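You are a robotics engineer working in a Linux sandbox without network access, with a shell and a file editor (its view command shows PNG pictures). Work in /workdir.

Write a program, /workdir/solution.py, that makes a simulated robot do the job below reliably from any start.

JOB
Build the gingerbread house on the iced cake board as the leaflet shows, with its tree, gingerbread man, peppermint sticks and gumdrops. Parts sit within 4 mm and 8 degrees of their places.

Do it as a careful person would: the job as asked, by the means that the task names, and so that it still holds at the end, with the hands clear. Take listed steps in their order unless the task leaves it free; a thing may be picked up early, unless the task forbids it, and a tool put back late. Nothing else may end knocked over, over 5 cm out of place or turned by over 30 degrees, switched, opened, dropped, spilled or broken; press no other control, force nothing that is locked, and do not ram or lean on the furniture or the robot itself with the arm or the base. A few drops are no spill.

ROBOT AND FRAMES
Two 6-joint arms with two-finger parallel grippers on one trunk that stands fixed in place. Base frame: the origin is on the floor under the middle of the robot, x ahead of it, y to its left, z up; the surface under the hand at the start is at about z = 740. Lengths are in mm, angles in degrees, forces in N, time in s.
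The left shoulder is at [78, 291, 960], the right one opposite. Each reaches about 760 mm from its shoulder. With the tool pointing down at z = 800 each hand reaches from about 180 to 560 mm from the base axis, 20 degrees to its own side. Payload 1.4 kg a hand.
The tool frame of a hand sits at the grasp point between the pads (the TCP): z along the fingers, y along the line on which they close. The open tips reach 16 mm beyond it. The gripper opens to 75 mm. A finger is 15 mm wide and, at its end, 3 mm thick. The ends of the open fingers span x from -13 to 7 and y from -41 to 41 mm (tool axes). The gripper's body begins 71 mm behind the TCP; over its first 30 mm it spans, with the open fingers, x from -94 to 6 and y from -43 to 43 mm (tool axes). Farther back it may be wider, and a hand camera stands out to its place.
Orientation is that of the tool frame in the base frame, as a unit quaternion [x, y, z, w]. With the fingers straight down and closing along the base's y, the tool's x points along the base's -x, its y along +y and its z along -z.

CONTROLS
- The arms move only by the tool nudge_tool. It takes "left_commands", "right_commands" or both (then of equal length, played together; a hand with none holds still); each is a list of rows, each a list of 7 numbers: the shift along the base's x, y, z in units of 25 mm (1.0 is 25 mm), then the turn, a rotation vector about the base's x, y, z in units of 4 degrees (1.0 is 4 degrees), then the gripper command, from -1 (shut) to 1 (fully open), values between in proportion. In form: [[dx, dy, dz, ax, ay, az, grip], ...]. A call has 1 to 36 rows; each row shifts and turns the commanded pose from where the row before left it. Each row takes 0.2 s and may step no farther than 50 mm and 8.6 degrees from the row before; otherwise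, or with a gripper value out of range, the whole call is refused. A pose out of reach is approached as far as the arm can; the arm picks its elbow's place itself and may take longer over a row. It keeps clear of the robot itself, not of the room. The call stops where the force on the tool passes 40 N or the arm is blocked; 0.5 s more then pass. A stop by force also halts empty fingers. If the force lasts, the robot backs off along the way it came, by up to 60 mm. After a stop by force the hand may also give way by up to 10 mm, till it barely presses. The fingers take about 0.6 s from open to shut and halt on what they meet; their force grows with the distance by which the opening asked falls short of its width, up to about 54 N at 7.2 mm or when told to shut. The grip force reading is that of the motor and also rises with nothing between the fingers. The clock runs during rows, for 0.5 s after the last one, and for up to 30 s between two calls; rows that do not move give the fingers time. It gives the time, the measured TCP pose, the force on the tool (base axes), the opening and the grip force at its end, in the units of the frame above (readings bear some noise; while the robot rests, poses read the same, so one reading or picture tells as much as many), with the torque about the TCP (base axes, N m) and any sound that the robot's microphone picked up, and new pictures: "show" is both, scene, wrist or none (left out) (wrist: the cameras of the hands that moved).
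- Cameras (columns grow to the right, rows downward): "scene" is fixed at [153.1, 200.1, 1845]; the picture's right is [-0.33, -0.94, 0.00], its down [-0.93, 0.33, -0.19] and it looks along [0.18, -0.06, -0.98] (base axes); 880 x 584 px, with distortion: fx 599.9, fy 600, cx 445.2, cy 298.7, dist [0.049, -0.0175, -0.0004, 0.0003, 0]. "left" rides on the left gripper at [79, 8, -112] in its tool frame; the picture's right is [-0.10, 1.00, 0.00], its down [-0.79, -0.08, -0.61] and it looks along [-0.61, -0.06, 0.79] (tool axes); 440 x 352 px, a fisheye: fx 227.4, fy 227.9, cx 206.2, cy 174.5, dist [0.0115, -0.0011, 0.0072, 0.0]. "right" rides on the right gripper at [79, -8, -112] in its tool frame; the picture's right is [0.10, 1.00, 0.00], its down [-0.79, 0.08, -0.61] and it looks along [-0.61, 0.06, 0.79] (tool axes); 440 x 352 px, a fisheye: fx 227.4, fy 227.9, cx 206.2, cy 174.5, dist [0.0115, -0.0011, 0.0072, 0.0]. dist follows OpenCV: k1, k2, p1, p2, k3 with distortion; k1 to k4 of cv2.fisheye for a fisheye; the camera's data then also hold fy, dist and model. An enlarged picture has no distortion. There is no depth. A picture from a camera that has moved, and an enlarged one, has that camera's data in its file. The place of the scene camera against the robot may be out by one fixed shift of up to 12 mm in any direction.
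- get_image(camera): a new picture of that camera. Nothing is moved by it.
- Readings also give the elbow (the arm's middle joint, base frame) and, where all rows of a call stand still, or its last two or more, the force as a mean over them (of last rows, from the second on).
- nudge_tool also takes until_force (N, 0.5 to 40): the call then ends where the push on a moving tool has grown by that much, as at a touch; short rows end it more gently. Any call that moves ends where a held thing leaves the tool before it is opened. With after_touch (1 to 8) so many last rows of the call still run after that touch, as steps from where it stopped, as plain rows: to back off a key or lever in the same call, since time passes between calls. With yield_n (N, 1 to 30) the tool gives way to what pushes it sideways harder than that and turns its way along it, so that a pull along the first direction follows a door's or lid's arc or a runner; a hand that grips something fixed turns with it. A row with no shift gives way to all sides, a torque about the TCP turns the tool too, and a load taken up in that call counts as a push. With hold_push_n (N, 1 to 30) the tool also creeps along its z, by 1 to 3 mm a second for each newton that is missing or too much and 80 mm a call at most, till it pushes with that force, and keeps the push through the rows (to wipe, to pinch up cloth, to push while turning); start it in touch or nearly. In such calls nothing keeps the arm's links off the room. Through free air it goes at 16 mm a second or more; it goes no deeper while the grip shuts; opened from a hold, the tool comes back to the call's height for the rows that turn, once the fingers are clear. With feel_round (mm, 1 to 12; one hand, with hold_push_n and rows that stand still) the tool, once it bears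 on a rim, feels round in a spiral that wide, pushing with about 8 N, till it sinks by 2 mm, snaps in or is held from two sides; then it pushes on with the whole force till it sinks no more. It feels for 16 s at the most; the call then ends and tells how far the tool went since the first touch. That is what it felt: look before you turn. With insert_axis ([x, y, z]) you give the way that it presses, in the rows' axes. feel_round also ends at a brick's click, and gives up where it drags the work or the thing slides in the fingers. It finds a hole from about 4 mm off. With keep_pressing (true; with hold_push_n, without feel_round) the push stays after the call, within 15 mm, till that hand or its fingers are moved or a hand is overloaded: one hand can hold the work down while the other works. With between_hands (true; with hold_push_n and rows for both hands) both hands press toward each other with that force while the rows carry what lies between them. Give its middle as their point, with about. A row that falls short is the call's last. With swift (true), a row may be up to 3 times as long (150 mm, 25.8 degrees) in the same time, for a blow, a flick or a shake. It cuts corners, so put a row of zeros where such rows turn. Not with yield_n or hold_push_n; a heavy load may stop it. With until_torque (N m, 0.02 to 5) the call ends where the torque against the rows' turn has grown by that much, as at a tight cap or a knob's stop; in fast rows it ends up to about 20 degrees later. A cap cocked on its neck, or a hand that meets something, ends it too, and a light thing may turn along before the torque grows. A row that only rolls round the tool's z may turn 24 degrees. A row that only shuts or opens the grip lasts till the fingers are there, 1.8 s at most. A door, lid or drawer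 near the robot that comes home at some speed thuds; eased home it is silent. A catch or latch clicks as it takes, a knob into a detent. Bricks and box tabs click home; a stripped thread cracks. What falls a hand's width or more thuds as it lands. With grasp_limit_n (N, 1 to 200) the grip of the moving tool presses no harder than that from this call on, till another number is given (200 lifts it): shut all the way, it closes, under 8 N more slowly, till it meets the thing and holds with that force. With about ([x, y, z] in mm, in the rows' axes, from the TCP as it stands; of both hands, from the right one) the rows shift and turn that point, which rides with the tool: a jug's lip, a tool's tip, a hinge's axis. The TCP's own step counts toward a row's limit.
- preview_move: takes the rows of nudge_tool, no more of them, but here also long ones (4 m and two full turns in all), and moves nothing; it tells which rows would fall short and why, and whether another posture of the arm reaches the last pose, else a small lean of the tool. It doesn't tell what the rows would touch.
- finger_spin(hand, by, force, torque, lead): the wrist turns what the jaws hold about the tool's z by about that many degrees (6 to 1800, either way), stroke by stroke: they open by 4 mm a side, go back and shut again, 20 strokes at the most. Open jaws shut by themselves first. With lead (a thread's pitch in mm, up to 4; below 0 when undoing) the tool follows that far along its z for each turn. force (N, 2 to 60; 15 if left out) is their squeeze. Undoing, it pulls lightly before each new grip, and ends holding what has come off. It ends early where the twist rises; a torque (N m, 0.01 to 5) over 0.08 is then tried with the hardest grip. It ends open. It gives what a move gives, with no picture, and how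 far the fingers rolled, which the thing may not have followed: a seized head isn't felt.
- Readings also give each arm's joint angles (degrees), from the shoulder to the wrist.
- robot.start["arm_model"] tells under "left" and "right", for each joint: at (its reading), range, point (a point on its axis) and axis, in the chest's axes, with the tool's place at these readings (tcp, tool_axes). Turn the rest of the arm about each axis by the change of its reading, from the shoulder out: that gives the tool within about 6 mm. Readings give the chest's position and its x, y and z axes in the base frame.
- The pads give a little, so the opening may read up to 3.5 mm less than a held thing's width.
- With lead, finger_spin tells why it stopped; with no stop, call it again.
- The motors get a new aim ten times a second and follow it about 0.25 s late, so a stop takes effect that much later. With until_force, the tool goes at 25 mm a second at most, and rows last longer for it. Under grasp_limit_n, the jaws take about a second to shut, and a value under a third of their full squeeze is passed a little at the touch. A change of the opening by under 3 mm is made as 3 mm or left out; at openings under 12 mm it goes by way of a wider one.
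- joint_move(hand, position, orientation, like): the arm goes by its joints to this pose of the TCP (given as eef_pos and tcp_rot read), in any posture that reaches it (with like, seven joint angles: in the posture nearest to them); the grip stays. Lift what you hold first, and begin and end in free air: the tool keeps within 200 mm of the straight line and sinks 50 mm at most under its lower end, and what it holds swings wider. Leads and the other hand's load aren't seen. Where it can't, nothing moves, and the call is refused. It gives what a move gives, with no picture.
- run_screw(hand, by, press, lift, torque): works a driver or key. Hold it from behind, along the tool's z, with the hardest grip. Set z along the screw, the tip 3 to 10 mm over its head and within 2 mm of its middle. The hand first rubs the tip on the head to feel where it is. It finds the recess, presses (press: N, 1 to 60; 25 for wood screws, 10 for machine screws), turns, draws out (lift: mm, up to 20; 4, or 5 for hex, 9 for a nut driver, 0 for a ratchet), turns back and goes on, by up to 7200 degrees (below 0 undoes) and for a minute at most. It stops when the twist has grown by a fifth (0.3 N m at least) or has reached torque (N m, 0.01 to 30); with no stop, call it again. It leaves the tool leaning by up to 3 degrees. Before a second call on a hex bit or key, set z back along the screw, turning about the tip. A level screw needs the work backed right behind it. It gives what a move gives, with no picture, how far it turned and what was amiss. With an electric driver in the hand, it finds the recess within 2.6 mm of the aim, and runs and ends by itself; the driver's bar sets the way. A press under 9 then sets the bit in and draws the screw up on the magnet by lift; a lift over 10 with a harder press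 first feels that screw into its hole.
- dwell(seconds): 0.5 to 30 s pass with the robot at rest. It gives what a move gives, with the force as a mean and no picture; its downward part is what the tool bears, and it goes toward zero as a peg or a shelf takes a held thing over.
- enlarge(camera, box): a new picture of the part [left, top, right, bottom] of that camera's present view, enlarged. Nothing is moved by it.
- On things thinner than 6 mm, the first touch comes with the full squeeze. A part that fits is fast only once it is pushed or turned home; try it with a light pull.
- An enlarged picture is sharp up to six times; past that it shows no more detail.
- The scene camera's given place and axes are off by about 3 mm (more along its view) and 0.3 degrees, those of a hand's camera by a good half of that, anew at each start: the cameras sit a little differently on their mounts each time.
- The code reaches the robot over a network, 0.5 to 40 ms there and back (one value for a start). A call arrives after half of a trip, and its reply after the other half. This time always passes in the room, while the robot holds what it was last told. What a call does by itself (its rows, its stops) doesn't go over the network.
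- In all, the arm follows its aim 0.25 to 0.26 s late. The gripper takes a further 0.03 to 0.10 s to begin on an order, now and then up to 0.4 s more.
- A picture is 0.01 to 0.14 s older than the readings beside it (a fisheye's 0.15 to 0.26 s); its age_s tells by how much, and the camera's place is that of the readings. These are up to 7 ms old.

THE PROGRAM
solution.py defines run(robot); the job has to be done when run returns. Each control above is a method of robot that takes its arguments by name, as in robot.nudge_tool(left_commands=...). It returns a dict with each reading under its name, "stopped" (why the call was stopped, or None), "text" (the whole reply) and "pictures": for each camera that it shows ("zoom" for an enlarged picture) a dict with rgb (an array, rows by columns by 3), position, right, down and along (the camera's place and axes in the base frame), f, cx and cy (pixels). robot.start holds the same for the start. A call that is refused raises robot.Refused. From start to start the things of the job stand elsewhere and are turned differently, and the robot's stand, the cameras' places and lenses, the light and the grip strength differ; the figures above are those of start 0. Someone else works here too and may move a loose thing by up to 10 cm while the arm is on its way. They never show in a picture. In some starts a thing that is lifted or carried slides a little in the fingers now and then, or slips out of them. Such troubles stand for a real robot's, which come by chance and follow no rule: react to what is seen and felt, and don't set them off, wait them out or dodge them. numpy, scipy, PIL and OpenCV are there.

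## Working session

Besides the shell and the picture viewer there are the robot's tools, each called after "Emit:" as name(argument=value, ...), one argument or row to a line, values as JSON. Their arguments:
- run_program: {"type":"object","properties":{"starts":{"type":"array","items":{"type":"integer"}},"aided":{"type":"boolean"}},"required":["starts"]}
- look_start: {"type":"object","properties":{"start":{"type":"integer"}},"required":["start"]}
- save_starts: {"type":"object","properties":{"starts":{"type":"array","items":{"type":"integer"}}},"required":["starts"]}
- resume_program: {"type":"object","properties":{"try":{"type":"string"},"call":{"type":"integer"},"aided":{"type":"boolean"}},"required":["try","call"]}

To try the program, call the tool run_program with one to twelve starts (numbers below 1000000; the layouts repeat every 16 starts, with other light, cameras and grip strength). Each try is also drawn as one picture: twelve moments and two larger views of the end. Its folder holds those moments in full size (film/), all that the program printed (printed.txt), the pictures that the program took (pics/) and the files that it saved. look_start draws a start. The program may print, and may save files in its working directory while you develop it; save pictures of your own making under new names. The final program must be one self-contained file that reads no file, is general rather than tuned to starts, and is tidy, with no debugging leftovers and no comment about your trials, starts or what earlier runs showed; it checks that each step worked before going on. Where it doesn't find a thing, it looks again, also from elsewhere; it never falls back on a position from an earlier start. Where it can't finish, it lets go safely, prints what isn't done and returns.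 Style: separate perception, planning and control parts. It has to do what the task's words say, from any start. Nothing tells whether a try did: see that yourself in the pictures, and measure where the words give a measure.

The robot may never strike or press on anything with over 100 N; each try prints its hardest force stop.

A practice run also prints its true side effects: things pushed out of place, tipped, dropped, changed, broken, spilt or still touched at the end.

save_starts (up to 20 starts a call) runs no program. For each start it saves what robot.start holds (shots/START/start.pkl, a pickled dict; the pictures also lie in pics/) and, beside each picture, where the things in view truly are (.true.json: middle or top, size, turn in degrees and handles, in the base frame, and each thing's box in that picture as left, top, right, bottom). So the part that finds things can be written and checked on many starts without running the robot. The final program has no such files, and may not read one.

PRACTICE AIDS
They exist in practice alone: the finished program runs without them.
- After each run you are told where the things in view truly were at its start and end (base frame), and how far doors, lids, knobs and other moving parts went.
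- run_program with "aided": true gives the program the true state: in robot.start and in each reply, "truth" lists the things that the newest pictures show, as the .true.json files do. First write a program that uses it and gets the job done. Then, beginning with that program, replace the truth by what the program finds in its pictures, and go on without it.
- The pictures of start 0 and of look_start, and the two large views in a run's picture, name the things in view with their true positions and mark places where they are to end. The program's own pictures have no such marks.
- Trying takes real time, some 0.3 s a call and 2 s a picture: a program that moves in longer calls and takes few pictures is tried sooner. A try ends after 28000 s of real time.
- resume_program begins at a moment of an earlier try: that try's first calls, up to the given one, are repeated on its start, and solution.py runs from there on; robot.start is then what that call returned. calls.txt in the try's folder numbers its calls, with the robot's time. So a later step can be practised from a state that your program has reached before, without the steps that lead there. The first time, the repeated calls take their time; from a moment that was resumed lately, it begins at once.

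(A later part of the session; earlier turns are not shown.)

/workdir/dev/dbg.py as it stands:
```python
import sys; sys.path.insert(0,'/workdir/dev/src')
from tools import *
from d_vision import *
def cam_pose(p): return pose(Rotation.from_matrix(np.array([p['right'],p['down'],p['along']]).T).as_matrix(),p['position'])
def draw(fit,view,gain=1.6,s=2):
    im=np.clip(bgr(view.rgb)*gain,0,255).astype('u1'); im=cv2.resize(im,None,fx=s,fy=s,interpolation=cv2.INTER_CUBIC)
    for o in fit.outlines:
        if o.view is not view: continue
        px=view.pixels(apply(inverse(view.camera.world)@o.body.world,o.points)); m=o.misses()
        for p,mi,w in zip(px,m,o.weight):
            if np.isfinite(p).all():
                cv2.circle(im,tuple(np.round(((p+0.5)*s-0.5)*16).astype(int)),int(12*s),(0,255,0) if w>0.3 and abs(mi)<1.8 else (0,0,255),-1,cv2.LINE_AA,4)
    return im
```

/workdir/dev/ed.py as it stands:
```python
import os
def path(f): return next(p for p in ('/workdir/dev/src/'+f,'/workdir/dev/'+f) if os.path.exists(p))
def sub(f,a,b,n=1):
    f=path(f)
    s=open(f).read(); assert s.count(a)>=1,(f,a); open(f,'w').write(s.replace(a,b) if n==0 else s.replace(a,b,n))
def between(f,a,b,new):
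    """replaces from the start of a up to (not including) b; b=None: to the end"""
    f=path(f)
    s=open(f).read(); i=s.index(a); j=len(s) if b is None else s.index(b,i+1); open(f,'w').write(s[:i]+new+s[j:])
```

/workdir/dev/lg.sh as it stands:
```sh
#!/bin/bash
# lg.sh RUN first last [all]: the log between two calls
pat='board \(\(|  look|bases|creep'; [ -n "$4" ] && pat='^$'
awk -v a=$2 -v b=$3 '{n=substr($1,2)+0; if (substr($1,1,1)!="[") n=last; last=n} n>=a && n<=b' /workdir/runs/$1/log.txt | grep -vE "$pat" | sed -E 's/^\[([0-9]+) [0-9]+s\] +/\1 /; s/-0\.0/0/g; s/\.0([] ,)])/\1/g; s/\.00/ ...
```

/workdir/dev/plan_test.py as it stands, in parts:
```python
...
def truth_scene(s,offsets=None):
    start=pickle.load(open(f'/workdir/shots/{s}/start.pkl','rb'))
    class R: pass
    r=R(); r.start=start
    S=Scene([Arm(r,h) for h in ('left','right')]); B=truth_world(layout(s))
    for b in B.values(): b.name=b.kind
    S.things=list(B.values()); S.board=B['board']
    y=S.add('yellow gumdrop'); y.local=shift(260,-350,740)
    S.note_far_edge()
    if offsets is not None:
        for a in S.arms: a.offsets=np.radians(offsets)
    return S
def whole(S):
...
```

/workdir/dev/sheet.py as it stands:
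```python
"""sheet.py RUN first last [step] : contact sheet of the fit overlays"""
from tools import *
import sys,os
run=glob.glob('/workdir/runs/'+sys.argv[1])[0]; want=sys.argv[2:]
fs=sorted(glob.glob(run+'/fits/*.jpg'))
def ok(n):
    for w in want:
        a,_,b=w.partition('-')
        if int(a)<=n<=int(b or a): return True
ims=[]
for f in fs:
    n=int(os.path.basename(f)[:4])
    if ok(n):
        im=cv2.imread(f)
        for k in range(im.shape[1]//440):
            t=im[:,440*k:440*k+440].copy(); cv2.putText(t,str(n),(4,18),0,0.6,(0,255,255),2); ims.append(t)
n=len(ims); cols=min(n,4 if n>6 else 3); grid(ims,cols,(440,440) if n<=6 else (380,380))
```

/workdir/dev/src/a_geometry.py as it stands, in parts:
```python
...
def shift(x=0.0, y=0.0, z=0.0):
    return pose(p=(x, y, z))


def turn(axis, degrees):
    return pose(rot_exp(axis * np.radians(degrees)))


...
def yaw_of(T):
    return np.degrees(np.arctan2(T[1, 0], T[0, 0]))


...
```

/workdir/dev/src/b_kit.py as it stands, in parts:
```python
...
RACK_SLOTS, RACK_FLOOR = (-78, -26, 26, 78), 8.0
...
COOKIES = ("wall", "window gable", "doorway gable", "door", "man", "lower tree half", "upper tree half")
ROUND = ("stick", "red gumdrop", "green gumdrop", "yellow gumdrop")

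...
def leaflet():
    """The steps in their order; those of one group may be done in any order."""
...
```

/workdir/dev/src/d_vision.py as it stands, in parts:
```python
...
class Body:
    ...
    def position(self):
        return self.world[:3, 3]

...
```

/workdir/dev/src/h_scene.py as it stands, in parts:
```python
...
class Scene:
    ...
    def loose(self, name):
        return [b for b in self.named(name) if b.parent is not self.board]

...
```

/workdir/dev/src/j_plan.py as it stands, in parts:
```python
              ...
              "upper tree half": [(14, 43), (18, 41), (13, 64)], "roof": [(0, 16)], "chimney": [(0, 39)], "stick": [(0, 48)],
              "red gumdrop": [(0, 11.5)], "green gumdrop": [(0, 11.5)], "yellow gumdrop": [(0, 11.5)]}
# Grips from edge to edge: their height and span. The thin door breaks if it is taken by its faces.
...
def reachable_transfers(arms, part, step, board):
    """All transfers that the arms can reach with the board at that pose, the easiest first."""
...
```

View /workdir/runs/035_start41/film.png

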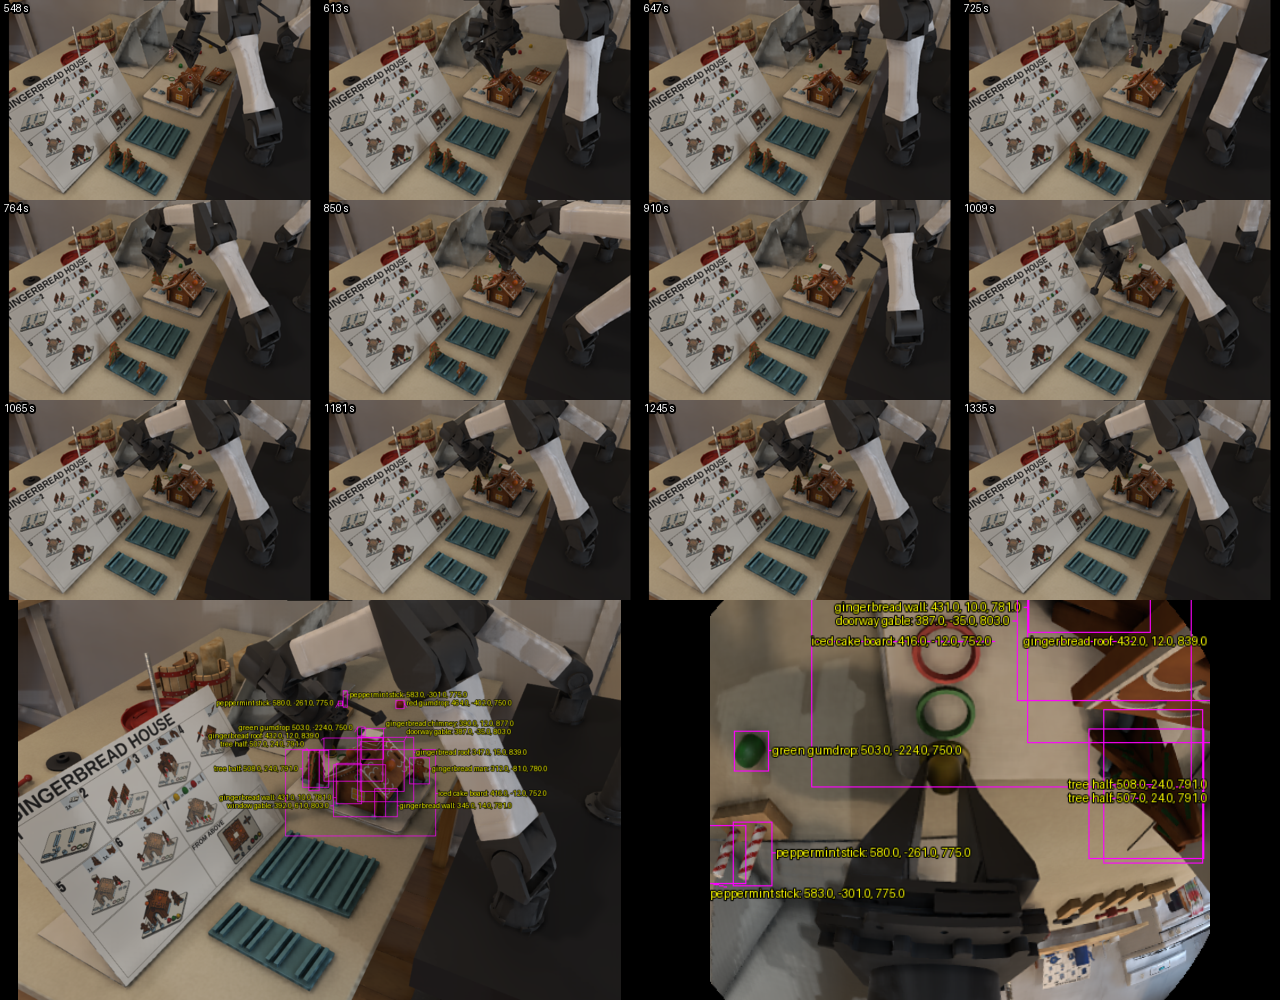

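```bash
cd /workdir/dev; W=200 ./lg.sh 035_start41 801 870 all | cut -c1-200 | head -70; ./py sheet.py 035_start41 807-840
```

```text
801 STATE 801 cpu 98.42
801 PLAN yellow gumdrop right 4.30 0 [0.2 -0.2 -1 -1.3 1.3 18.3]
803 look yellow gumdrop (32,0.97) (32,0.97) hand [-0.3 0 -1] thing [-0.6 0.2] 0.80
805 look yellow gumdrop (36,0.95) (36,0.95) hand [-0.2 -0.1 -1] thing [0.5 0.2] -0.10
807 look yellow gumdrop (38,0.93) (38,0.93) hand [-0.4 -0.4 -2] thing [0.3 0.1] -0.10
807 hover 10 [0.5 -0.5 -1.2] [0.3 0 -0.1]
808 creep 1.42 0.58 [-1.2 0.3 0] [0 0.4 0.1 -0.5 0 0]
809 creep 4.02 0.40 [0 -0.2 0] [0 0.4 0.1 -0.6 0 0]
810 creep 6.82 0.19 [0.3 -0.4 0] [0 0.4 0.2 -0.5 0 0]
811 creep 9.84 02 [0.3 -0.2 0] [0 0.4 0.1 -0.5 0 0]
812 look yellow gumdrop (37,0.88) (37,0.88) hand [0.8 -0.1 -0.7] thing [0.1 -0.1] 00
812 down [0.6 0 -0.8] 38.90 0.10
813 gripped 19 5.70
814 creep 5.32 -1.43 [0.3 -1 0] [0 -0.4 0 0.4 0 0]
815 creep 7.92 0.40 [-0.5 -0.2 0] [0 -0.4 0 0.4 0 0]
816 creep 9.93 0.99 [-1.2 0.6 0] [0 -0.4 0 0.3 0 0]
817 creep 12.93 0.99 [-1 1 0] [0 -0.4 0 0.2 0 0]
818 creep 15.44 -1.01 [-2.5 1.5 0] [0 -0.2 0 0.1 0 0]
819 lifted 19 5.70
820 in hand (23,0.62) [1 0.3 1.4 0 0.5 0]
824 scattered 12 0.56 0.56
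824 board (((235,1),(15,0.44)),((198,0.89),(13,0.81))) part [-0.6 0.4 1.1 -0.1 -0.1 0] hands ((2.79,0.42),(1.98,0.85))
827 scattered 12 0.51 0.51
827 board (((238,0.98),(13,0.45)),((196,0.86),(6,0.75))) part [-0.1 0 0 0 0 0] hands ((0.83,0.08),(0.64,0.08))
827 hover 14.50 [15.1] off [0 0.4] place [0 -0.4 15.1 -0.2 0 0.1] TRUE ([-97.1 -91.8 -9.5],11,0) astray ()
828 creep 3 01 [-0.7 -0.9 0] [0 0.2 0.2 -0.5 0 0]
829 creep 6.24 -0.23 [-0.6 -0.8 0] [0 0.3 0.1 -0.4 0 0]
830 creep 6.83 0.91 [0.2 -0.3 0] [0 0.2 0 -0.2 0 0]
832 scattered 12 0.54 0.54
832 board (((224,0.99),(16,0.50)),((198,0.85),(6,0.67))) part [-0.1 0 0 0 0 0] hands ((0.53,0.04),(0.50,0.07))
832 moved 8 True [7.8] off [0.4 0.3] place [-0.4 -0.3 7.8 -0.2 0 0] TRUE ([-97.1 -91.8 -9.5],11,0) astray ()
833 creep 3.43 0.48 [-0.8 -0.3 0] [0 0.3 0.2 -0.4 0 0]
834 creep 3.93 2.50 [-0.9 -0.7 0] [0 0.3 0.1 -0.5 0 0]
835 creep 4.84 4.58 [-0.8 -0.6 0] [0 0.3 0.2 -0.5 0 0]
837 scattered 12 0.38 0.38
837 board (((215,0.98),(13,0.41)),((194,0.84),(3,0.30))) part [-0.1 -0.2 0.1 0.1 -0.1 0] hands ((1.32,0.08),(0.65,0.04))
837 moved -1 False [4.3] off [0.7 0.1] place [-0.7 -0.1 4.3 -0.1 0.1 0] TRUE ([-97.1 -91.8 -9.5],11,0) astray ()
837 JAM [0 0] [4.3]
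838 creep 4.06 -1.06 [1 -0.1 0] [0 -0.3 -0.2 0.5 0 0]
840 scattered 12 0.48 0.47
840 board (((220,0.97),(17,0.52)),((193,0.86),(3,0.30))) part [0 0 0 -0.3 -0.1 0] hands ((3.44,0.09),(0.49,0.02))
840 risen [5] off [0.7 0.1] place [-0.7 -0.1 5 -0.7 -0.3 0] TRUE ([-97.1 -91.8 -9.5],11,0) astray ()
843 scattered 12 0.46 0.46
843 board (((239,0.99),(13,0.42)),((207,0.88),(5,0.62))) part [0 0 0 0 0 0] hands ((2.20,0.05),(0.20,0.07))
843 hover 14.50 [15.2] off [0.3 0.3] place [0.3 -0.3 15.2 0.5 0.1 0] TRUE ([-97.1 -91.8 -9.5],11,0) astray ()
844 creep 2.60 0.39 [-0.3 -0.2 0] [0 0.2 0.3 -0.5 0.1 0]
845 creep 5.20 0.40 [-0.2 0.1 0] [0 0.2 0.3 -0.5 0.1 0]
846 creep 8.32 -1.16 [-0.6 -0.1 0] [0 0.1 0.2 -0.3 0.1 0]
848 scattered 12 0.58 0.58
848 board (((225,0.99),(19,0.56)),((193,0.87),(7,0.64))) part [0 0.2 0.1 -0.1 0 0] hands ((0.63,0.06),(0.16,0.02))
848 moved 8 True [7.4] off [0.1 0.6] place [-0.1 0.6 7.4 -0.1 0.3 0] TRUE ([-97.1 -91.8 -9.5],11,0) astray ()
849 creep 2.32 0.67 [-0.5 0.7 0] [0 0.2 0.3 -0.6 0.1 0]
850 creep 3.10 2.22 [-0.5 -0.1 0] [0 0.2 0.4 -0.6 0.1 0]
851 creep 3.56 4.76 [-0.6 -0.1 0] [0 0.3 0.2 -0.5 0 0]
853 scattered 12 0.42 0.42
853 board (((221,0.99),(14,0.44)),((180,0.83),(4,0.36))) part [-0.1 0 0.2 0 0 0] hands ((0.66,0.12),(0.49,0.06))
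853 moved -1 False [4.6] off [0.5 0.4] place [-0.5 0.4 4.6 -0.5 0 0] TRUE ([-97.1 -91.8 -9.5],11,0) astray ()
853 JAM [0 0] [4.6]
854 creep 3.55 -0.55 [1 -0.1 0] [0 -0.3 -0.2 0.5 0 0]
856 scattered 12 0.51 0.51
856 board (((222,0.98),(18,0.55)),((184,0.83),(5,0.42))) part [-0.2 0.1 0.2 -0.3 -0.1 0] hands ((3.01,0.14),(0.36,0.05))
856 risen [5.4] off [0.8 0.6] place [-0.8 0.6 5.4 -0.8 -0.5 0] TRUE ([-97.1 -91.8 -9.5],11,0) astray ()
859 scattered 12 0.50 0.50
859 board (((230,0.98),(13,0.46)),((198,0.87),(6,0.60))) part [0.1 0 0 -0.1 0 0] hands ((2.26,0.11),(0.28,0.06))
859 hover 14.50 [16.1] off [0.5 1.4] place [1.7 -1.4 16.1 0.1 -0.1 -0.2] TRUE ([-97.1 -91.8 -9.5],11,0) astray ()
860 creep 1.99 1 [1.3 -0.7 0] [0.1 0.2 0.4 -0.5 0 0]
861 creep 5.11 0.89 [-0.2 -0.1 0] [0.1 0.2 0.3 -0.5 0 0]
862 creep 8.21 -0.12 [0.2 0.1 0] [0 0.3 0.2 -0.4 0 0]
864 scattered 12 0.47 0.47
864 board (((229,0.99),(15,0.47)),((186,0.86),(5,0.45))) part [0 0 0 -0.1 0 0] hands ((0.25,0.04),(0.08,0.01))
```

View /tmp/v.png

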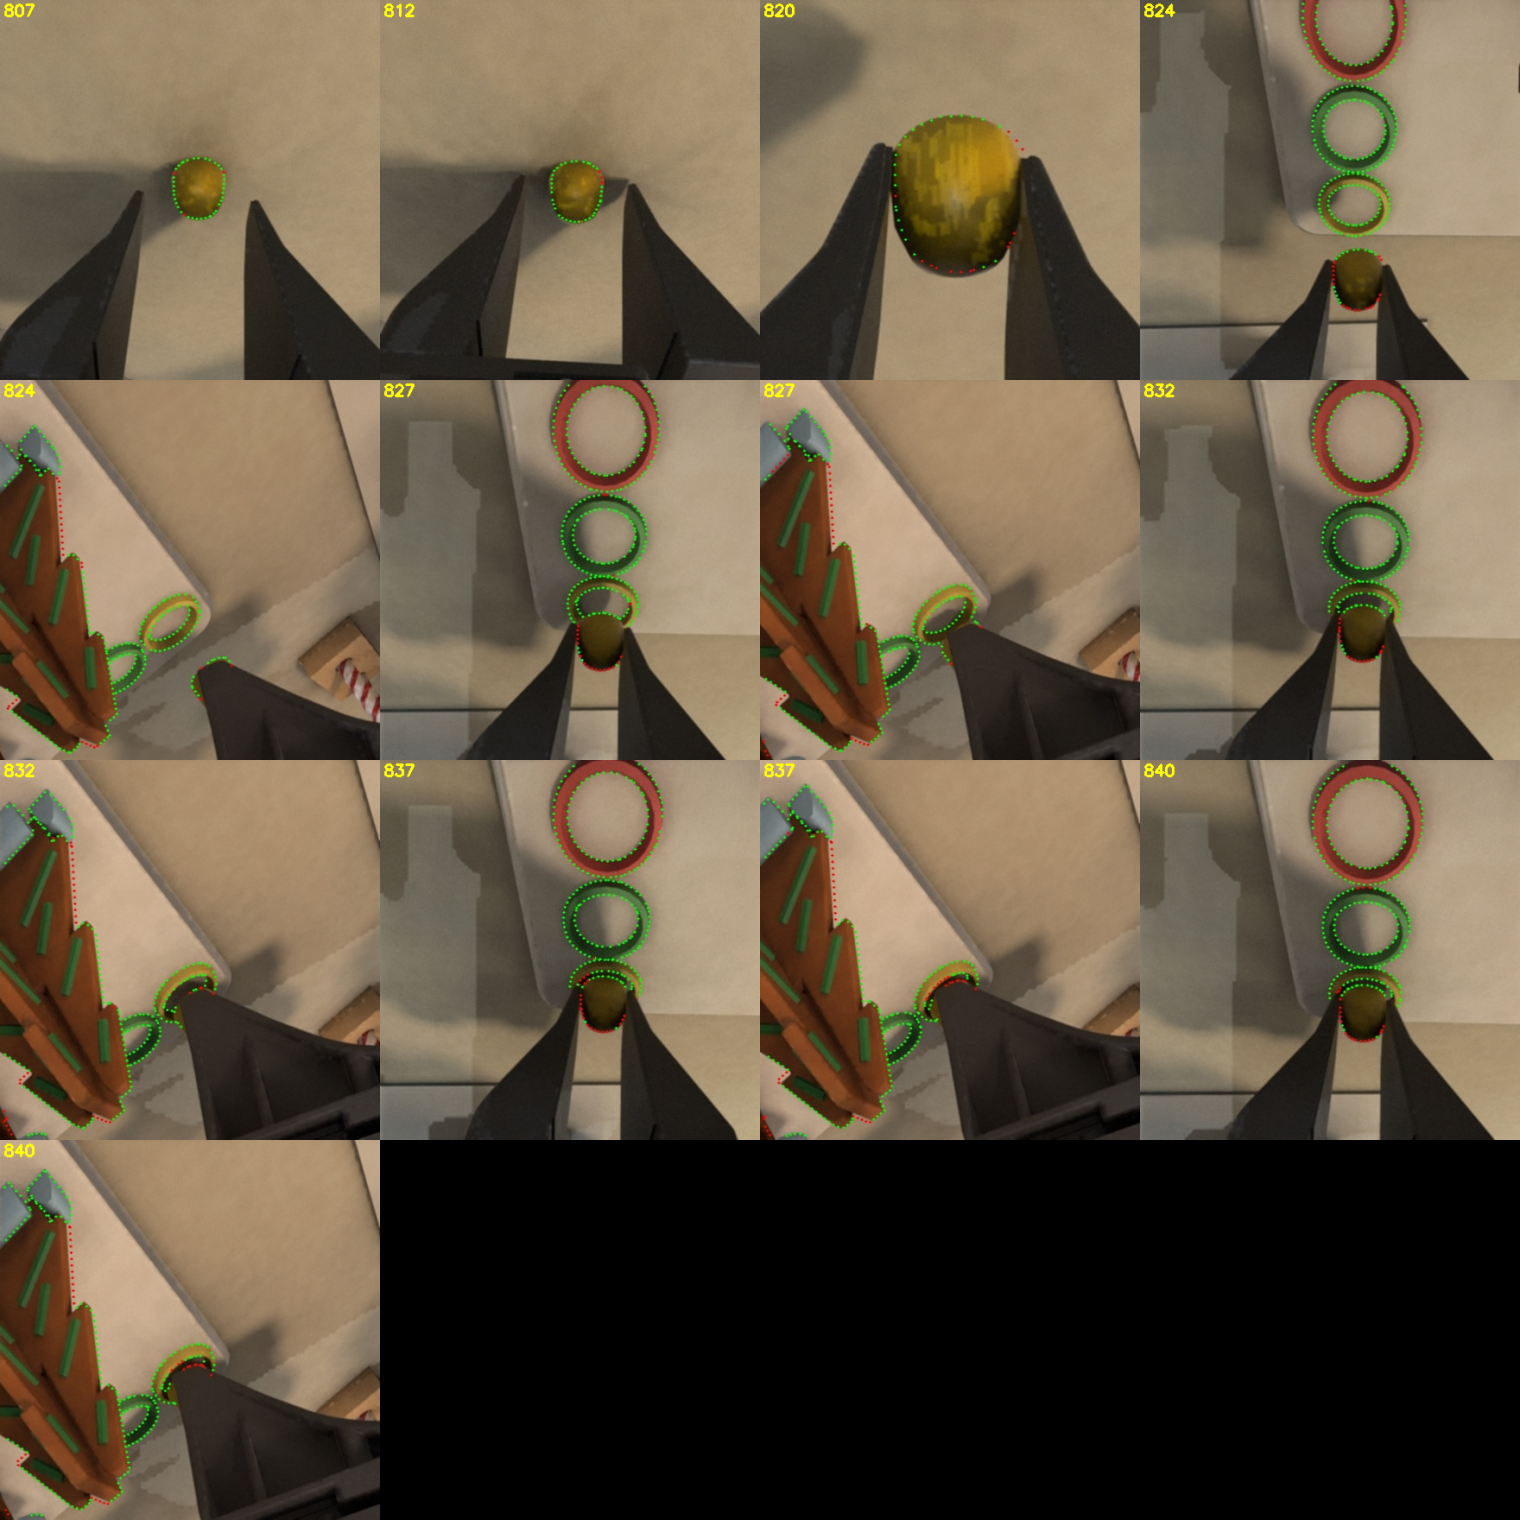

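```bash
cd /workdir/dev; cat py; cat > plan2.py <<'EOF'
from plan_test import *
for s in map(int,sys.argv[1:]):
    S=truth_scene(s); t0=time.time(); r=whole(S); print(s,f'{time.time()-t0:.0f}s',S.board.local[:2,3].round(),round(yaw_of(S.board.local)),r[2],flush=True)
EOF
python3 - <<'EOF'
import sys; sys.path.insert(0,'/workdir/dev')
from ed import *
sub('j_plan.py','"red gumdrop": [(0, 11.5)], "green gumdrop": [(0, 11.5)], "yellow gumdrop": [(0, 11.5)]}','**dict.fromkeys(GUMDROPS, [(0, 13.5)])}')
sub('b_kit.py','ROUND = ("stick", "red gumdrop", "green gumdrop", "yellow gumdrop")','GUMDROPS = ("red gumdrop", "green gumdrop", "yellow gumdrop")\nROUND = ("stick", *GUMDROPS)')
EOF
(timeout 500 ./py plan2.py 0 2 4 6 8 10 12 14 > /tmp/p0.txt 2>&1 &) ; timeout 500 ./py plan2.py 1 3 5 7 9 11 13 15 > /tmp/p1.txt 2>&1; sleep 5; sort -n /tmp/p0.txt /tmp/p1.txt
```

```text
#!/bin/bash
PYTHONPATH=/workdir/dev:/workdir/dev/src:$PYTHONPATH OMP_NUM_THREADS=1 OPENBLAS_NUM_THREADS=1 exec python "$@"
0 25s [421.  13.] 173 wal:NONE wal:NONE doo:NONE win:NONE doo:NONE roo:NONE roo:NONE low:NONE chi:NONE man:NONE upp:NONE yel:NONE gre:NONE red:NONE sti:NONE sti:NONE
1 24s [377.  40.] -180 wal:NONE wal:NONE doo:NONE win:NONE doo:NONE roo:NONE roo:NONE low:NONE chi:NONE man:NONE upp:NONE yel:NONE gre:NONE red:NONE sti:NONE sti:NONE
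2 18s [460.  23.] 4 wal:NONE wal:NONE doo:NONE win:NONE doo:NONE roo:NONE roo:NONE low:NONE chi:NONE man:NONE upp:NONE yel:NONE gre:NONE red:NONE sti:NONE sti:NONE
3 22s [440.  10.] 19 wal:NONE wal:NONE doo:NONE win:NONE doo:NONE roo:NONE roo:NONE low:NONE chi:NONE man:NONE upp:NONE yel:NONE gre:NONE red:NONE sti:NONE sti:NONE
4 36s [311.  23.] -1 wal:NONE wal:NONE doo:NONE win:NONE doo:NONE roo:NONE roo:NONE low:NONE chi:NONE man:NONE upp:NONE yel:NONE gre:NONE red:NONE sti:NONE sti:NONE
5 30s [357.  11.] -95 wal:NONE wal:NONE doo:NONE win:NONE doo:NONE roo:NONE roo:NONE low:NONE chi:NONE man:NONE upp:NONE yel:NONE gre:NONE red:NONE sti:NONE sti:NONE
6 17s [571.  59.] -87 wal:NONE wal:NONE doo:NONE win:NONE doo:NONE roo:NONE roo:NONE low:NONE chi:NONE man:NONE upp:NONE yel:NONE gre:NONE red:NONE sti:NONE sti:NONE
7 23s [498.  -6.] -86 wal:NONE wal:NONE doo:NONE win:NONE doo:NONE roo:NONE roo:NONE low:NONE chi:NONE man:NONE upp:NONE yel:NONE gre:NONE red:NONE sti:NONE sti:NONE
8 32s [475.  57.] -83 wal:NONE wal:NONE doo:NONE win:NONE doo:NONE roo:NONE roo:NONE low:NONE chi:NONE man:NONE upp:NONE yel:NONE gre:NONE red:NONE sti:NONE sti:NONE
9 29s [415. -12.] -3 wal:NONE wal:NONE doo:NONE win:NONE doo:NONE roo:NONE roo:NONE low:NONE chi:NONE man:NONE upp:NONE yel:NONE gre:NONE red:NONE sti:NONE sti:NONE
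10 29s [420. 118.] 89 wal:NONE wal:NONE doo:NONE win:NONE doo:NONE roo:NONE roo:NONE low:NONE chi:NONE man:NONE upp:NONE yel:NONE gre:NONE red:NONE sti:NONE sti:NONE
11 25s [431.  10.] 92 wal:NONE wal:NONE doo:NONE win:NONE doo:NONE roo:NONE roo:NONE low:NONE chi:NONE man:NONE upp:NONE yel:NONE gre:NONE red:NONE sti:NONE sti:NONE
12 23s [509. -12.] -88 wal:NONE wal:NONE doo:NONE win:NONE doo:NONE roo:NONE roo:NONE low:NONE chi:NONE man:NONE upp:NONE yel:NONE gre:NONE red:NONE sti:NONE sti:NONE
13 30s [425.  20.] 8 wal:NONE wal:NONE doo:NONE win:NONE doo:NONE roo:NONE roo:NONE low:NONE chi:NONE man:NONE upp:NONE yel:NONE gre:NONE red:NONE sti:NONE sti:NONE
14 28s [479.  54.] -98 wal:NONE wal:NONE doo:NONE win:NONE doo:NONE roo:NONE roo:NONE low:NONE chi:NONE man:NONE upp:NONE yel:NONE gre:NONE red:NONE sti:NONE sti:NONE
15 24s [464. -17.] -94 wal:NONE wal:NONE doo:NONE win:NONE doo:NONE roo:NONE roo:NONE low:NONE chi:NONE man:NONE upp:NONE yel:NONE gre:NONE red:NONE sti:NONE sti:NONE
```

```bash
cd /workdir/dev; sed -i 's/    S.note_far_edge()/    S.note_far_edge(); S.unseen=[]/' plan_test.py; (timeout 500 ./py plan2.py 0 2 4 6 8 10 12 14 > /tmp/p0.txt 2>&1 &) ; timeout 500 ./py plan2.py 1 3 5 7 9 11 13 15 > /tmp/p1.txt 2>&1; sleep 5; sort -n /tmp/p0.txt /tmp/p1.txt; cat truth.py; grep -h "hand-eye" ../runs/029_*/log.txt | cut -c1-150
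```

```text
0 19s [421.  13.] 173 wal:l1.3/25 wal:l0.2/5 doo:l3.8/30 win:l1.2/25 doo:l0.5/15 roo:r0.2/0 roo:r3.6/50 low:l0.2/5 chi:r0.8/30 man:l0.7/20 upp:l1.6/0/l3 yel:r2.2/0 gre:r2.1/0 red:r2.4/0 sti:r0.9/25 sti:r2.3/40
1 19s [377.  40.] -180 wal:l0.6/10 wal:l0.5/5 doo:l4.1/30 win:l0.6/15 doo:l0.2/5 roo:r0.2/0 roo:l3.6/50 low:l0.2/5 chi:r0.8/30 man:l0.2/5 upp:l0.8/0 yel:r2.1/0 gre:r2.0/0 red:r2.7/10 sti:r1.6/25 sti:r0.8/25
2 11s [460.  23.] 4 wal:l0.2/0 wal:l0.3/10 doo:l3.0/5 win:l0.6/5/l3 doo:l0.6/20 roo:l3.2/45 roo:r0.3/0 low:l0.8/20 chi:r0.7/25 man:l0.5/20 upp:l3.2/40 yel:r4.4/30 gre:r3.1/20 red:r5.5/30 sti:r0.8/25 sti:r0.6/20
3 14s [440.  10.] 19 wal:l0.2/0 wal:l0.3/10 doo:l3.2/5 win:l0.2/5 doo:l0.7/20 roo:l1.9/35 roo:r0.3/0 low:l0.6/15 chi:r0.4/15 man:l0.7/20 upp:l3.2/40 yel:r4.5/30 gre:r3.2/20 red:r2.8/10 sti:r0.6/20 sti:r0.5/20
4 26s [311.  23.] -1 wal:l0.4/10 wal:NONE doo:l2.7/0 win:l0.1/0 doo:l0.1/0 roo:r1.7/30 roo:r0.7/10 low:l0.1/0 chi:r0.1/5 man:l1.1/15 upp:l0.9/0 yel:r2.1/0 gre:r1.9/0 red:r1.8/0 sti:r0.0/0 sti:r0.1/0
5 21s [357.  11.] -95 wal:l0.3/5 wal:l1.6/0 doo:l2.7/0 win:l0.3/10 doo:l0.1/0 roo:r0.3/0 roo:l1.8/35 low:l0.6/15 chi:r0.4/20 man:l0.7/20 upp:l2.8/40 yel:r2.0/0 gre:r1.9/0 red:r1.9/0 sti:r0.1/0 sti:r0.2/5
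6 6s [571.  59.] -87 wal:l1.8/35 wal:l1.0/25 doo:l3.3/10 win:NONE doo:l2.0/25 roo:r1.3/30 roo:l0.8/20 low:l5.2/50E chi:r3.5/60 man:l0.7/20 upp:NONE yel:r2.4/0 gre:r2.8/15 red:r3.9/35 sti:r1.3/35 sti:r1.6/40
7 14s [498.  -6.] -86 wal:l1.2/30 wal:l0.5/15 doo:l2.8/5 win:l4.8/30 doo:l0.8/20 roo:r0.5/10 roo:l3.1/45 low:l5.0/50E chi:r2.5/50 man:l0.5/20 upp:l5.5/50/l6 yel:r2.0/0 gre:r3.2/20 red:r3.7/35 sti:r0.4/15 sti:r0.4/15
8 14s [475.  57.] -83 wal:l0.7/15 wal:l0.4/5 doo:l2.6/0 win:l1.9/30 doo:l0.3/10 roo:r0.6/10 roo:l1.6/30 low:l1.9/30 chi:r1.7/40 man:l0.5/20 upp:l3.0/40 yel:r2.0/0 gre:r2.2/0 red:r4.1/5 sti:r0.3/0 sti:r0.5/20
9 10s [415. -12.] -3 wal:l0.2/5 wal:l0.3/5 doo:l2.9/5 win:l0.1/5 doo:l0.4/15 roo:r2.6/45 roo:r0.3/0 low:l0.6/20 chi:r0.3/15 man:l0.5/20 upp:l2.8/40 yel:r2.6/5 gre:r2.1/0 red:r1.9/0 sti:r0.6/20 sti:r0.6/25
10 10s [420. 118.] 89 wal:l0.2/5 wal:l0.4/0 doo:l3.9/30 win:l0.1/0 doo:l0.2/5 roo:l1.3/25 roo:r0.4/0 low:l0.2/5 chi:r1.0/25 man:l0.8/20 upp:l0.9/0 yel:l5.5/50 gre:l1.9/0 red:l2.0/0 sti:r1.3/35 sti:l1.2/30
11 14s [431.  10.] 92 wal:l0.6/15 wal:l0.2/5 doo:l4.1/30 win:l0.3/10 doo:l0.9/25 roo:l2.1/35 roo:r0.5/10 low:l0.2/5 chi:r0.3/10 man:l5.1/35 upp:l1.1/0 yel:l5.4/50 gre:r4.7/30 red:NONE sti:r1.2/25 sti:r0.8/25
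12 6s [509. -12.] -88 wal:l1.5/30 wal:l0.7/20 doo:l2.9/5 win:l5.8/35 doo:l1.1/25 roo:r0.6/10 roo:l2.1/40 low:l5.4/50E chi:r1.4/35 man:l0.6/20 upp:l6.0/50/l3 yel:r2.0/0 gre:r1.9/0 red:r4.0/5 sti:r0.9/30 sti:r1.0/30
13 12s [425.  20.] 8 wal:l0.2/5 wal:l0.2/5 doo:l2.8/0 win:l0.2/0 doo:l0.4/10 roo:l2.8/50 roo:r0.3/0 low:l0.5/15 chi:r0.5/15 man:l0.6/20 upp:l3.1/40 yel:r3.9/20 gre:r2.9/20 red:r2.2/0 sti:r0.6/20 sti:r0.5/20
14 7s [479.  54.] -98 wal:l0.7/15 wal:l0.5/10 doo:l2.7/0 win:l4.1/50 doo:l0.3/5 roo:r0.5/5 roo:l2.3/40 low:l3.4/35 chi:r2.0/45 man:l0.3/5 upp:l2.7/40 yel:r2.0/0 gre:r1.9/0 red:r1.9/0 sti:r0.6/20 sti:r0.8/25
15 7s [464. -17.] -94 wal:l0.8/25 wal:l0.3/15 doo:l2.7/0 win:l4.5/35/l6 doo:l0.8/20 roo:r0.3/0 roo:r7.4/55 low:l4.3/40E chi:r1.1/30 man:l0.7/20 upp:l4.1/40 yel:r2.0/0 gre:r1.8/0 red:r3.9/5 sti:r0.7/20 sti:r0.7/25
from dbg import *
NAMES={1:'wall',5:'wall',2:'doorway gable',6:'window gable',3:'lower tree half',7:'upper tree half',9:'door',10:'man',4:'roof',8:'roof',11:'chimney',14:'red gumdrop',15:'green gumdrop'}
def layout(s):
    return json.load(open(f'/workdir/shots/{s%16}/pics/000_scene.true.json'))['things']
def truth_world(t):
    Pz=lambda x: shift(*x['centre'][:2],x['foot_top_z'][0])@turn(Z,x['yaw'])
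    B={}
    def mk(name,kind,T,parent=None):
        b=Body(name,T,SHAPES[kind],parent); b.kind=kind; B[name]=b; return b
    mk('board','board',shift(0,0,BOARD_THICKNESS)@Pz(t[0]))
    for r,ids in (('wide rack',(1,5,2,6)),('narrow rack',(9,10,3,7))):
        c=np.array([t[i]['centre'][:2] for i in ids]); d=c[3]-c[0]
        R=mk(r,r,shift(*c.mean(0),740)@turn(Z,np.degrees(np.arctan2(d[1],d[0]))-90))
        for i,y in zip(ids,RACK_SLOTS): mk(NAMES[i]+(' 2' if i==5 else ''),NAMES[i],shift(0,y,8),R)
    for i in (4,8,11,14,15): mk(NAMES[i]+(' 2' if i==8 else ''),NAMES[i],Pz(t[i]))
    H=mk('stick holder','stick holder',shift(*(np.array(t[12]['centre'][:2])+t[13]['centre'][:2])/2,740)@turn(Z,t[12]['yaw']))
    mk('stick','stick',shift(-20,0,4),H); mk('stick 2','stick',shift(20,0,4),H)
    return B
[61 104s] hand-eye [-0.1 0.6 -0.6] miss 0.83 [0.0 0.3 0.1 0.1 -0.9 2.3]
[78 151s] hand-eye [-0.1 -0.9 -6.6] miss 1.05 [1.6 0.6 -1.0 -2.3 2.3 -0.9]
[61 108s] hand-eye [-0.9 0.8 -1.3] miss 1.58 [-0.0 0.4 0.6 1.8 -0.1 -0.5]
[78 153s] hand-eye [-2.1 1.2 -1.5] miss 1.35 [1.8 0.7 -0.9 -1.9 1.7 0.3]
[61 108s] hand-eye [-0.3 -1.0 0.8] miss 1.03 [0.0 0.3 -0.5 -2.2 0.7 -1.1]
[78 154s] hand-eye [-2.2 -1.6 -3.5] miss 1.09 [-2.9 0.8 -0.2 2.1 -2.0 -1.2]
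[61 107s] hand-eye [-1.0 2.2 0.2] miss 1.13 [0.0 0.3 0.4 2.9 -0.8 0.9]
[79 157s] hand-eye [-0.8 -0.1 1.5] miss 1.15 [0.8 -0.0 0.1 -1.1 -0.4 -0.4]
[61 107s] hand-eye [0.4 -0.4 0.1] miss 1.08 [0.0 0.6 0.3 1.7 -3.1 -0.1]
[78 157s] hand-eye [-0.9 0.3 0.0] miss 1.22 [-1.9 0.4 0.5 3.2 -0.9 -0.6]
[61 104s] hand-eye [-0.1 2.3 -3.0] miss 1.00 [-0.0 0.5 -0.3 -0.3 -1.1 -1.0]
[78 152s] hand-eye [0.3 -0.2 2.9] miss 1.08 [0.6 0.5 -0.5 -0.2 3.2 -1.1]
[61 107s] hand-eye [2.0 -0.5 -2.1] miss 1.21 [-0.0 0.5 -1.0 -3.0 -0.9 -6.5]
[78 152s] hand-eye [-0.0 1.7 -0.8] miss 1.69 [-1.2 0.6 -0.6 -0.9 -0.4 -2.8]
[61 104s] hand-eye [1.0 -1.0 -2.2] miss 0.92 [0.0 0.3 0.0 0.8 -3.2 -0.5]
[78 151s] hand-eye [-0.1 1.5 0.3] miss 1.11 [0.1 1.3 -1.2 0.7 0.1 -4.5]
[61 103s] hand-eye [0.1 1.9 -0.9] miss 1.23 [0.0 0.3 -0.1 -1.1 0.1 -1.5]
[78 150s] hand-eye [1.2 0.7 -1.3] miss 1.25 [-2.0 0.4 0.4 0.3 -2.2 1.3]
[61 105s] hand-eye [-1.7 0.5 -3.9] miss 0.85 [0.0 0.3 0.4 2.9 1.3 1.0]
[78 153s] hand-eye [1.0 1.9 -2.0] miss 1.13 [1.8 0.6 -0.9 -1.1 0.7 -1.7]
```

```bash
cd /workdir/dev; cat > plan3.py <<'EOF'
from plan_test import *
s=int(sys.argv[1]); S=truth_scene(s); B=S.board.local
for b in S.things:
    if b.parent is None: print(b.name,b.position[:2].round(),round(yaw_of(b.world)))
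for dx,dy,a in ((0,0,0),(-44,0,0),(-40,15,22),(-40,15,-22),(-40,-15,22),(-40,-15,-22),(-20,38,22),(-20,38,-22),(-20,-38,22),(-20,-38,-22)):
    S.board.local=shift(dx,dy)@B@turn(Z,a); out=[]
    for steps in leaflet():
        step=steps[0]
        if step.name not in sys.argv[2].split(','): continue
        part=S.loose(step.name)[0]; r=reachable_transfers(S.arms,part,step,S.board.world)
        keep=part.local; near=[]
        if part.name in COOKIES:
            part.local=shift(0,RACK_SLOTS[0],8); r2=reachable_transfers(S.arms,part,step,S.board.world); part.local=keep
        else: r2=[]
        f=lambda r: f'{r[0].arm.hand[0]}{r[0].cost:.1f}({len(r)})' if r else 'none'
        out.append(f'{step.name[:6]}: {f(r)} near {f(r2)}')
    print(dx,dy,a,' | '.join(out),flush=True)
EOF
./py plan3.py 6 "window gable,upper tree half,lower tree half,chimney" & ./py plan3.py 12 "window gable,upper tree half,lower tree half,chimney" > /tmp/p1.txt; wait; cat /tmp/p1.txt
```

```text
board [571.  59.] -87
wide rack [479. 288.] -90
narrow rack [521. 454.] -73
roof [395. -83.] 177
roof [ 477. -259.] -47
chimney [ 555. -414.] -123
red gumdrop [ 616. -139.] -78
green gumdrop [ 356. -283.] 82
stick holder [ 666. -238.] -118
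yellow gumdrop [ 260. -350.] 0
0 0 0 window: none near none | lower : l5.2(3) near l5.3(3) | chimne: r3.4(2) near none | upper : none near l5.8(6)
-44 0 0 window: l5.9(10) near l4.0(16) | lower : l4.4(14) near l4.5(13) | chimne: r2.6(3) near none | upper : l6.1(1) near l3.2(31)
-40 15 22 window: l2.4(26) near l2.0(24) | lower : l3.6(29) near l2.9(28) | chimne: r2.2(4) near none | upper : l5.0(4) near l5.2(4)
-40 15 -22 window: none near r4.0(3) | lower : l3.6(7) near l3.6(7) | chimne: r2.9(3) near none | upper : l6.1(20) near l1.8(56)
-40 -15 22 window: l2.6(22) near l2.2(20) | lower : l4.1(22) near l3.3(21) | chimne: r1.9(5) near none | upper : l5.3(3) near l5.5(3)
-40 -15 -22 window: none near r3.8(5) | lower : l3.8(7) near l3.9(7) | chimne: r2.6(4) near none | upper : l7.0(10) near l2.2(46)
-20 38 22 window: l3.0(20) near l2.6(18) | lower : l4.1(23) near l3.4(22) | chimne: r2.8(3) near none | upper : l5.3(3) near l5.6(3)
-20 38 -22 window: none near none | lower : l3.7(7) near l3.7(7) | chimne: r3.8(1) near none | upper : l6.2(18) near l1.9(54)
-20 -38 22 window: l3.6(14) near l3.3(12) | lower : l6.3(7) near l5.6(6) | chimne: r1.9(5) near none | upper : l6.0(1) near l6.3(1)
-20 -38 -22 window: none near r4.0(3) | lower : l4.3(5) near l4.4(5) | chimne: r2.9(4) near none | upper : none near l3.0(30)
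board [509. -12.] -88
wide rack [447. 234.] -96
narrow rack [456. 410.] -78
roof [ 362. -255.] 10
roof [ 521. -241.] 0
chimney [ 570. -416.] 87
red gumdrop [ 390. -381.] -85
green gumdrop [ 467. -387.] 79
stick holder [ 622. -236.] -71
yellow gumdrop [ 260. -350.] 0
0 0 0 window: l4.7(10) near l4.2(10) | lower : l5.1(8) near l6.1(5) | chimne: r1.4(10) near none | upper : l4.9(11) near l6.0(7)
-44 0 0 window: l2.7(35) near l2.8(35) | lower : l2.6(29) near l2.8(25) | chimne: r1.0(15) near none | upper : l3.5(28) near l3.8(21)
-40 15 22 window: l1.2(38) near l1.1(34) | lower : l1.9(39) near l2.0(35) | chimne: r0.9(8) near none | upper : l4.4(12) near l5.0(15)
-40 15 -22 window: r4.6(5) near r2.0(15) | lower : l3.1(74) near l3.0(72) | chimne: r1.8(13) near none | upper : l1.9(55) near l1.8(48)
-40 -15 22 window: l1.4(32) near l1.3(28) | lower : l2.3(32) near l2.4(28) | chimne: r0.7(11) near none | upper : l4.8(4) near l5.4(4)
-40 -15 -22 window: r4.6(5) near r2.0(15) | lower : l3.9(26) near l4.1(26) | chimne: r1.3(15) near none | upper : l2.3(43) near l2.3(36)
-20 38 22 window: l1.4(36) near l1.3(32) | lower : l2.0(36) near l2.2(32) | chimne: r1.2(7) near none | upper : l4.6(7) near l5.1(5)
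-20 38 -22 window: r4.6(5) near r2.3(11) | lower : l3.5(9) near l3.7(8) | chimne: r2.4(9) near none | upper : l1.8(55) near l1.7(48)
-20 -38 22 window: l1.9(26) near l1.9(22) | lower : l3.3(14) near l3.8(10) | chimne: r0.8(9) near none | upper : l5.4(3) near l6.5(3)
-20 -38 -22 window: r4.6(5) near r2.1(15) | lower : l4.5(5) near l5.0(5) | chimne: r1.3(15) near none | upper : l3.3(23) near l3.4(16)
```

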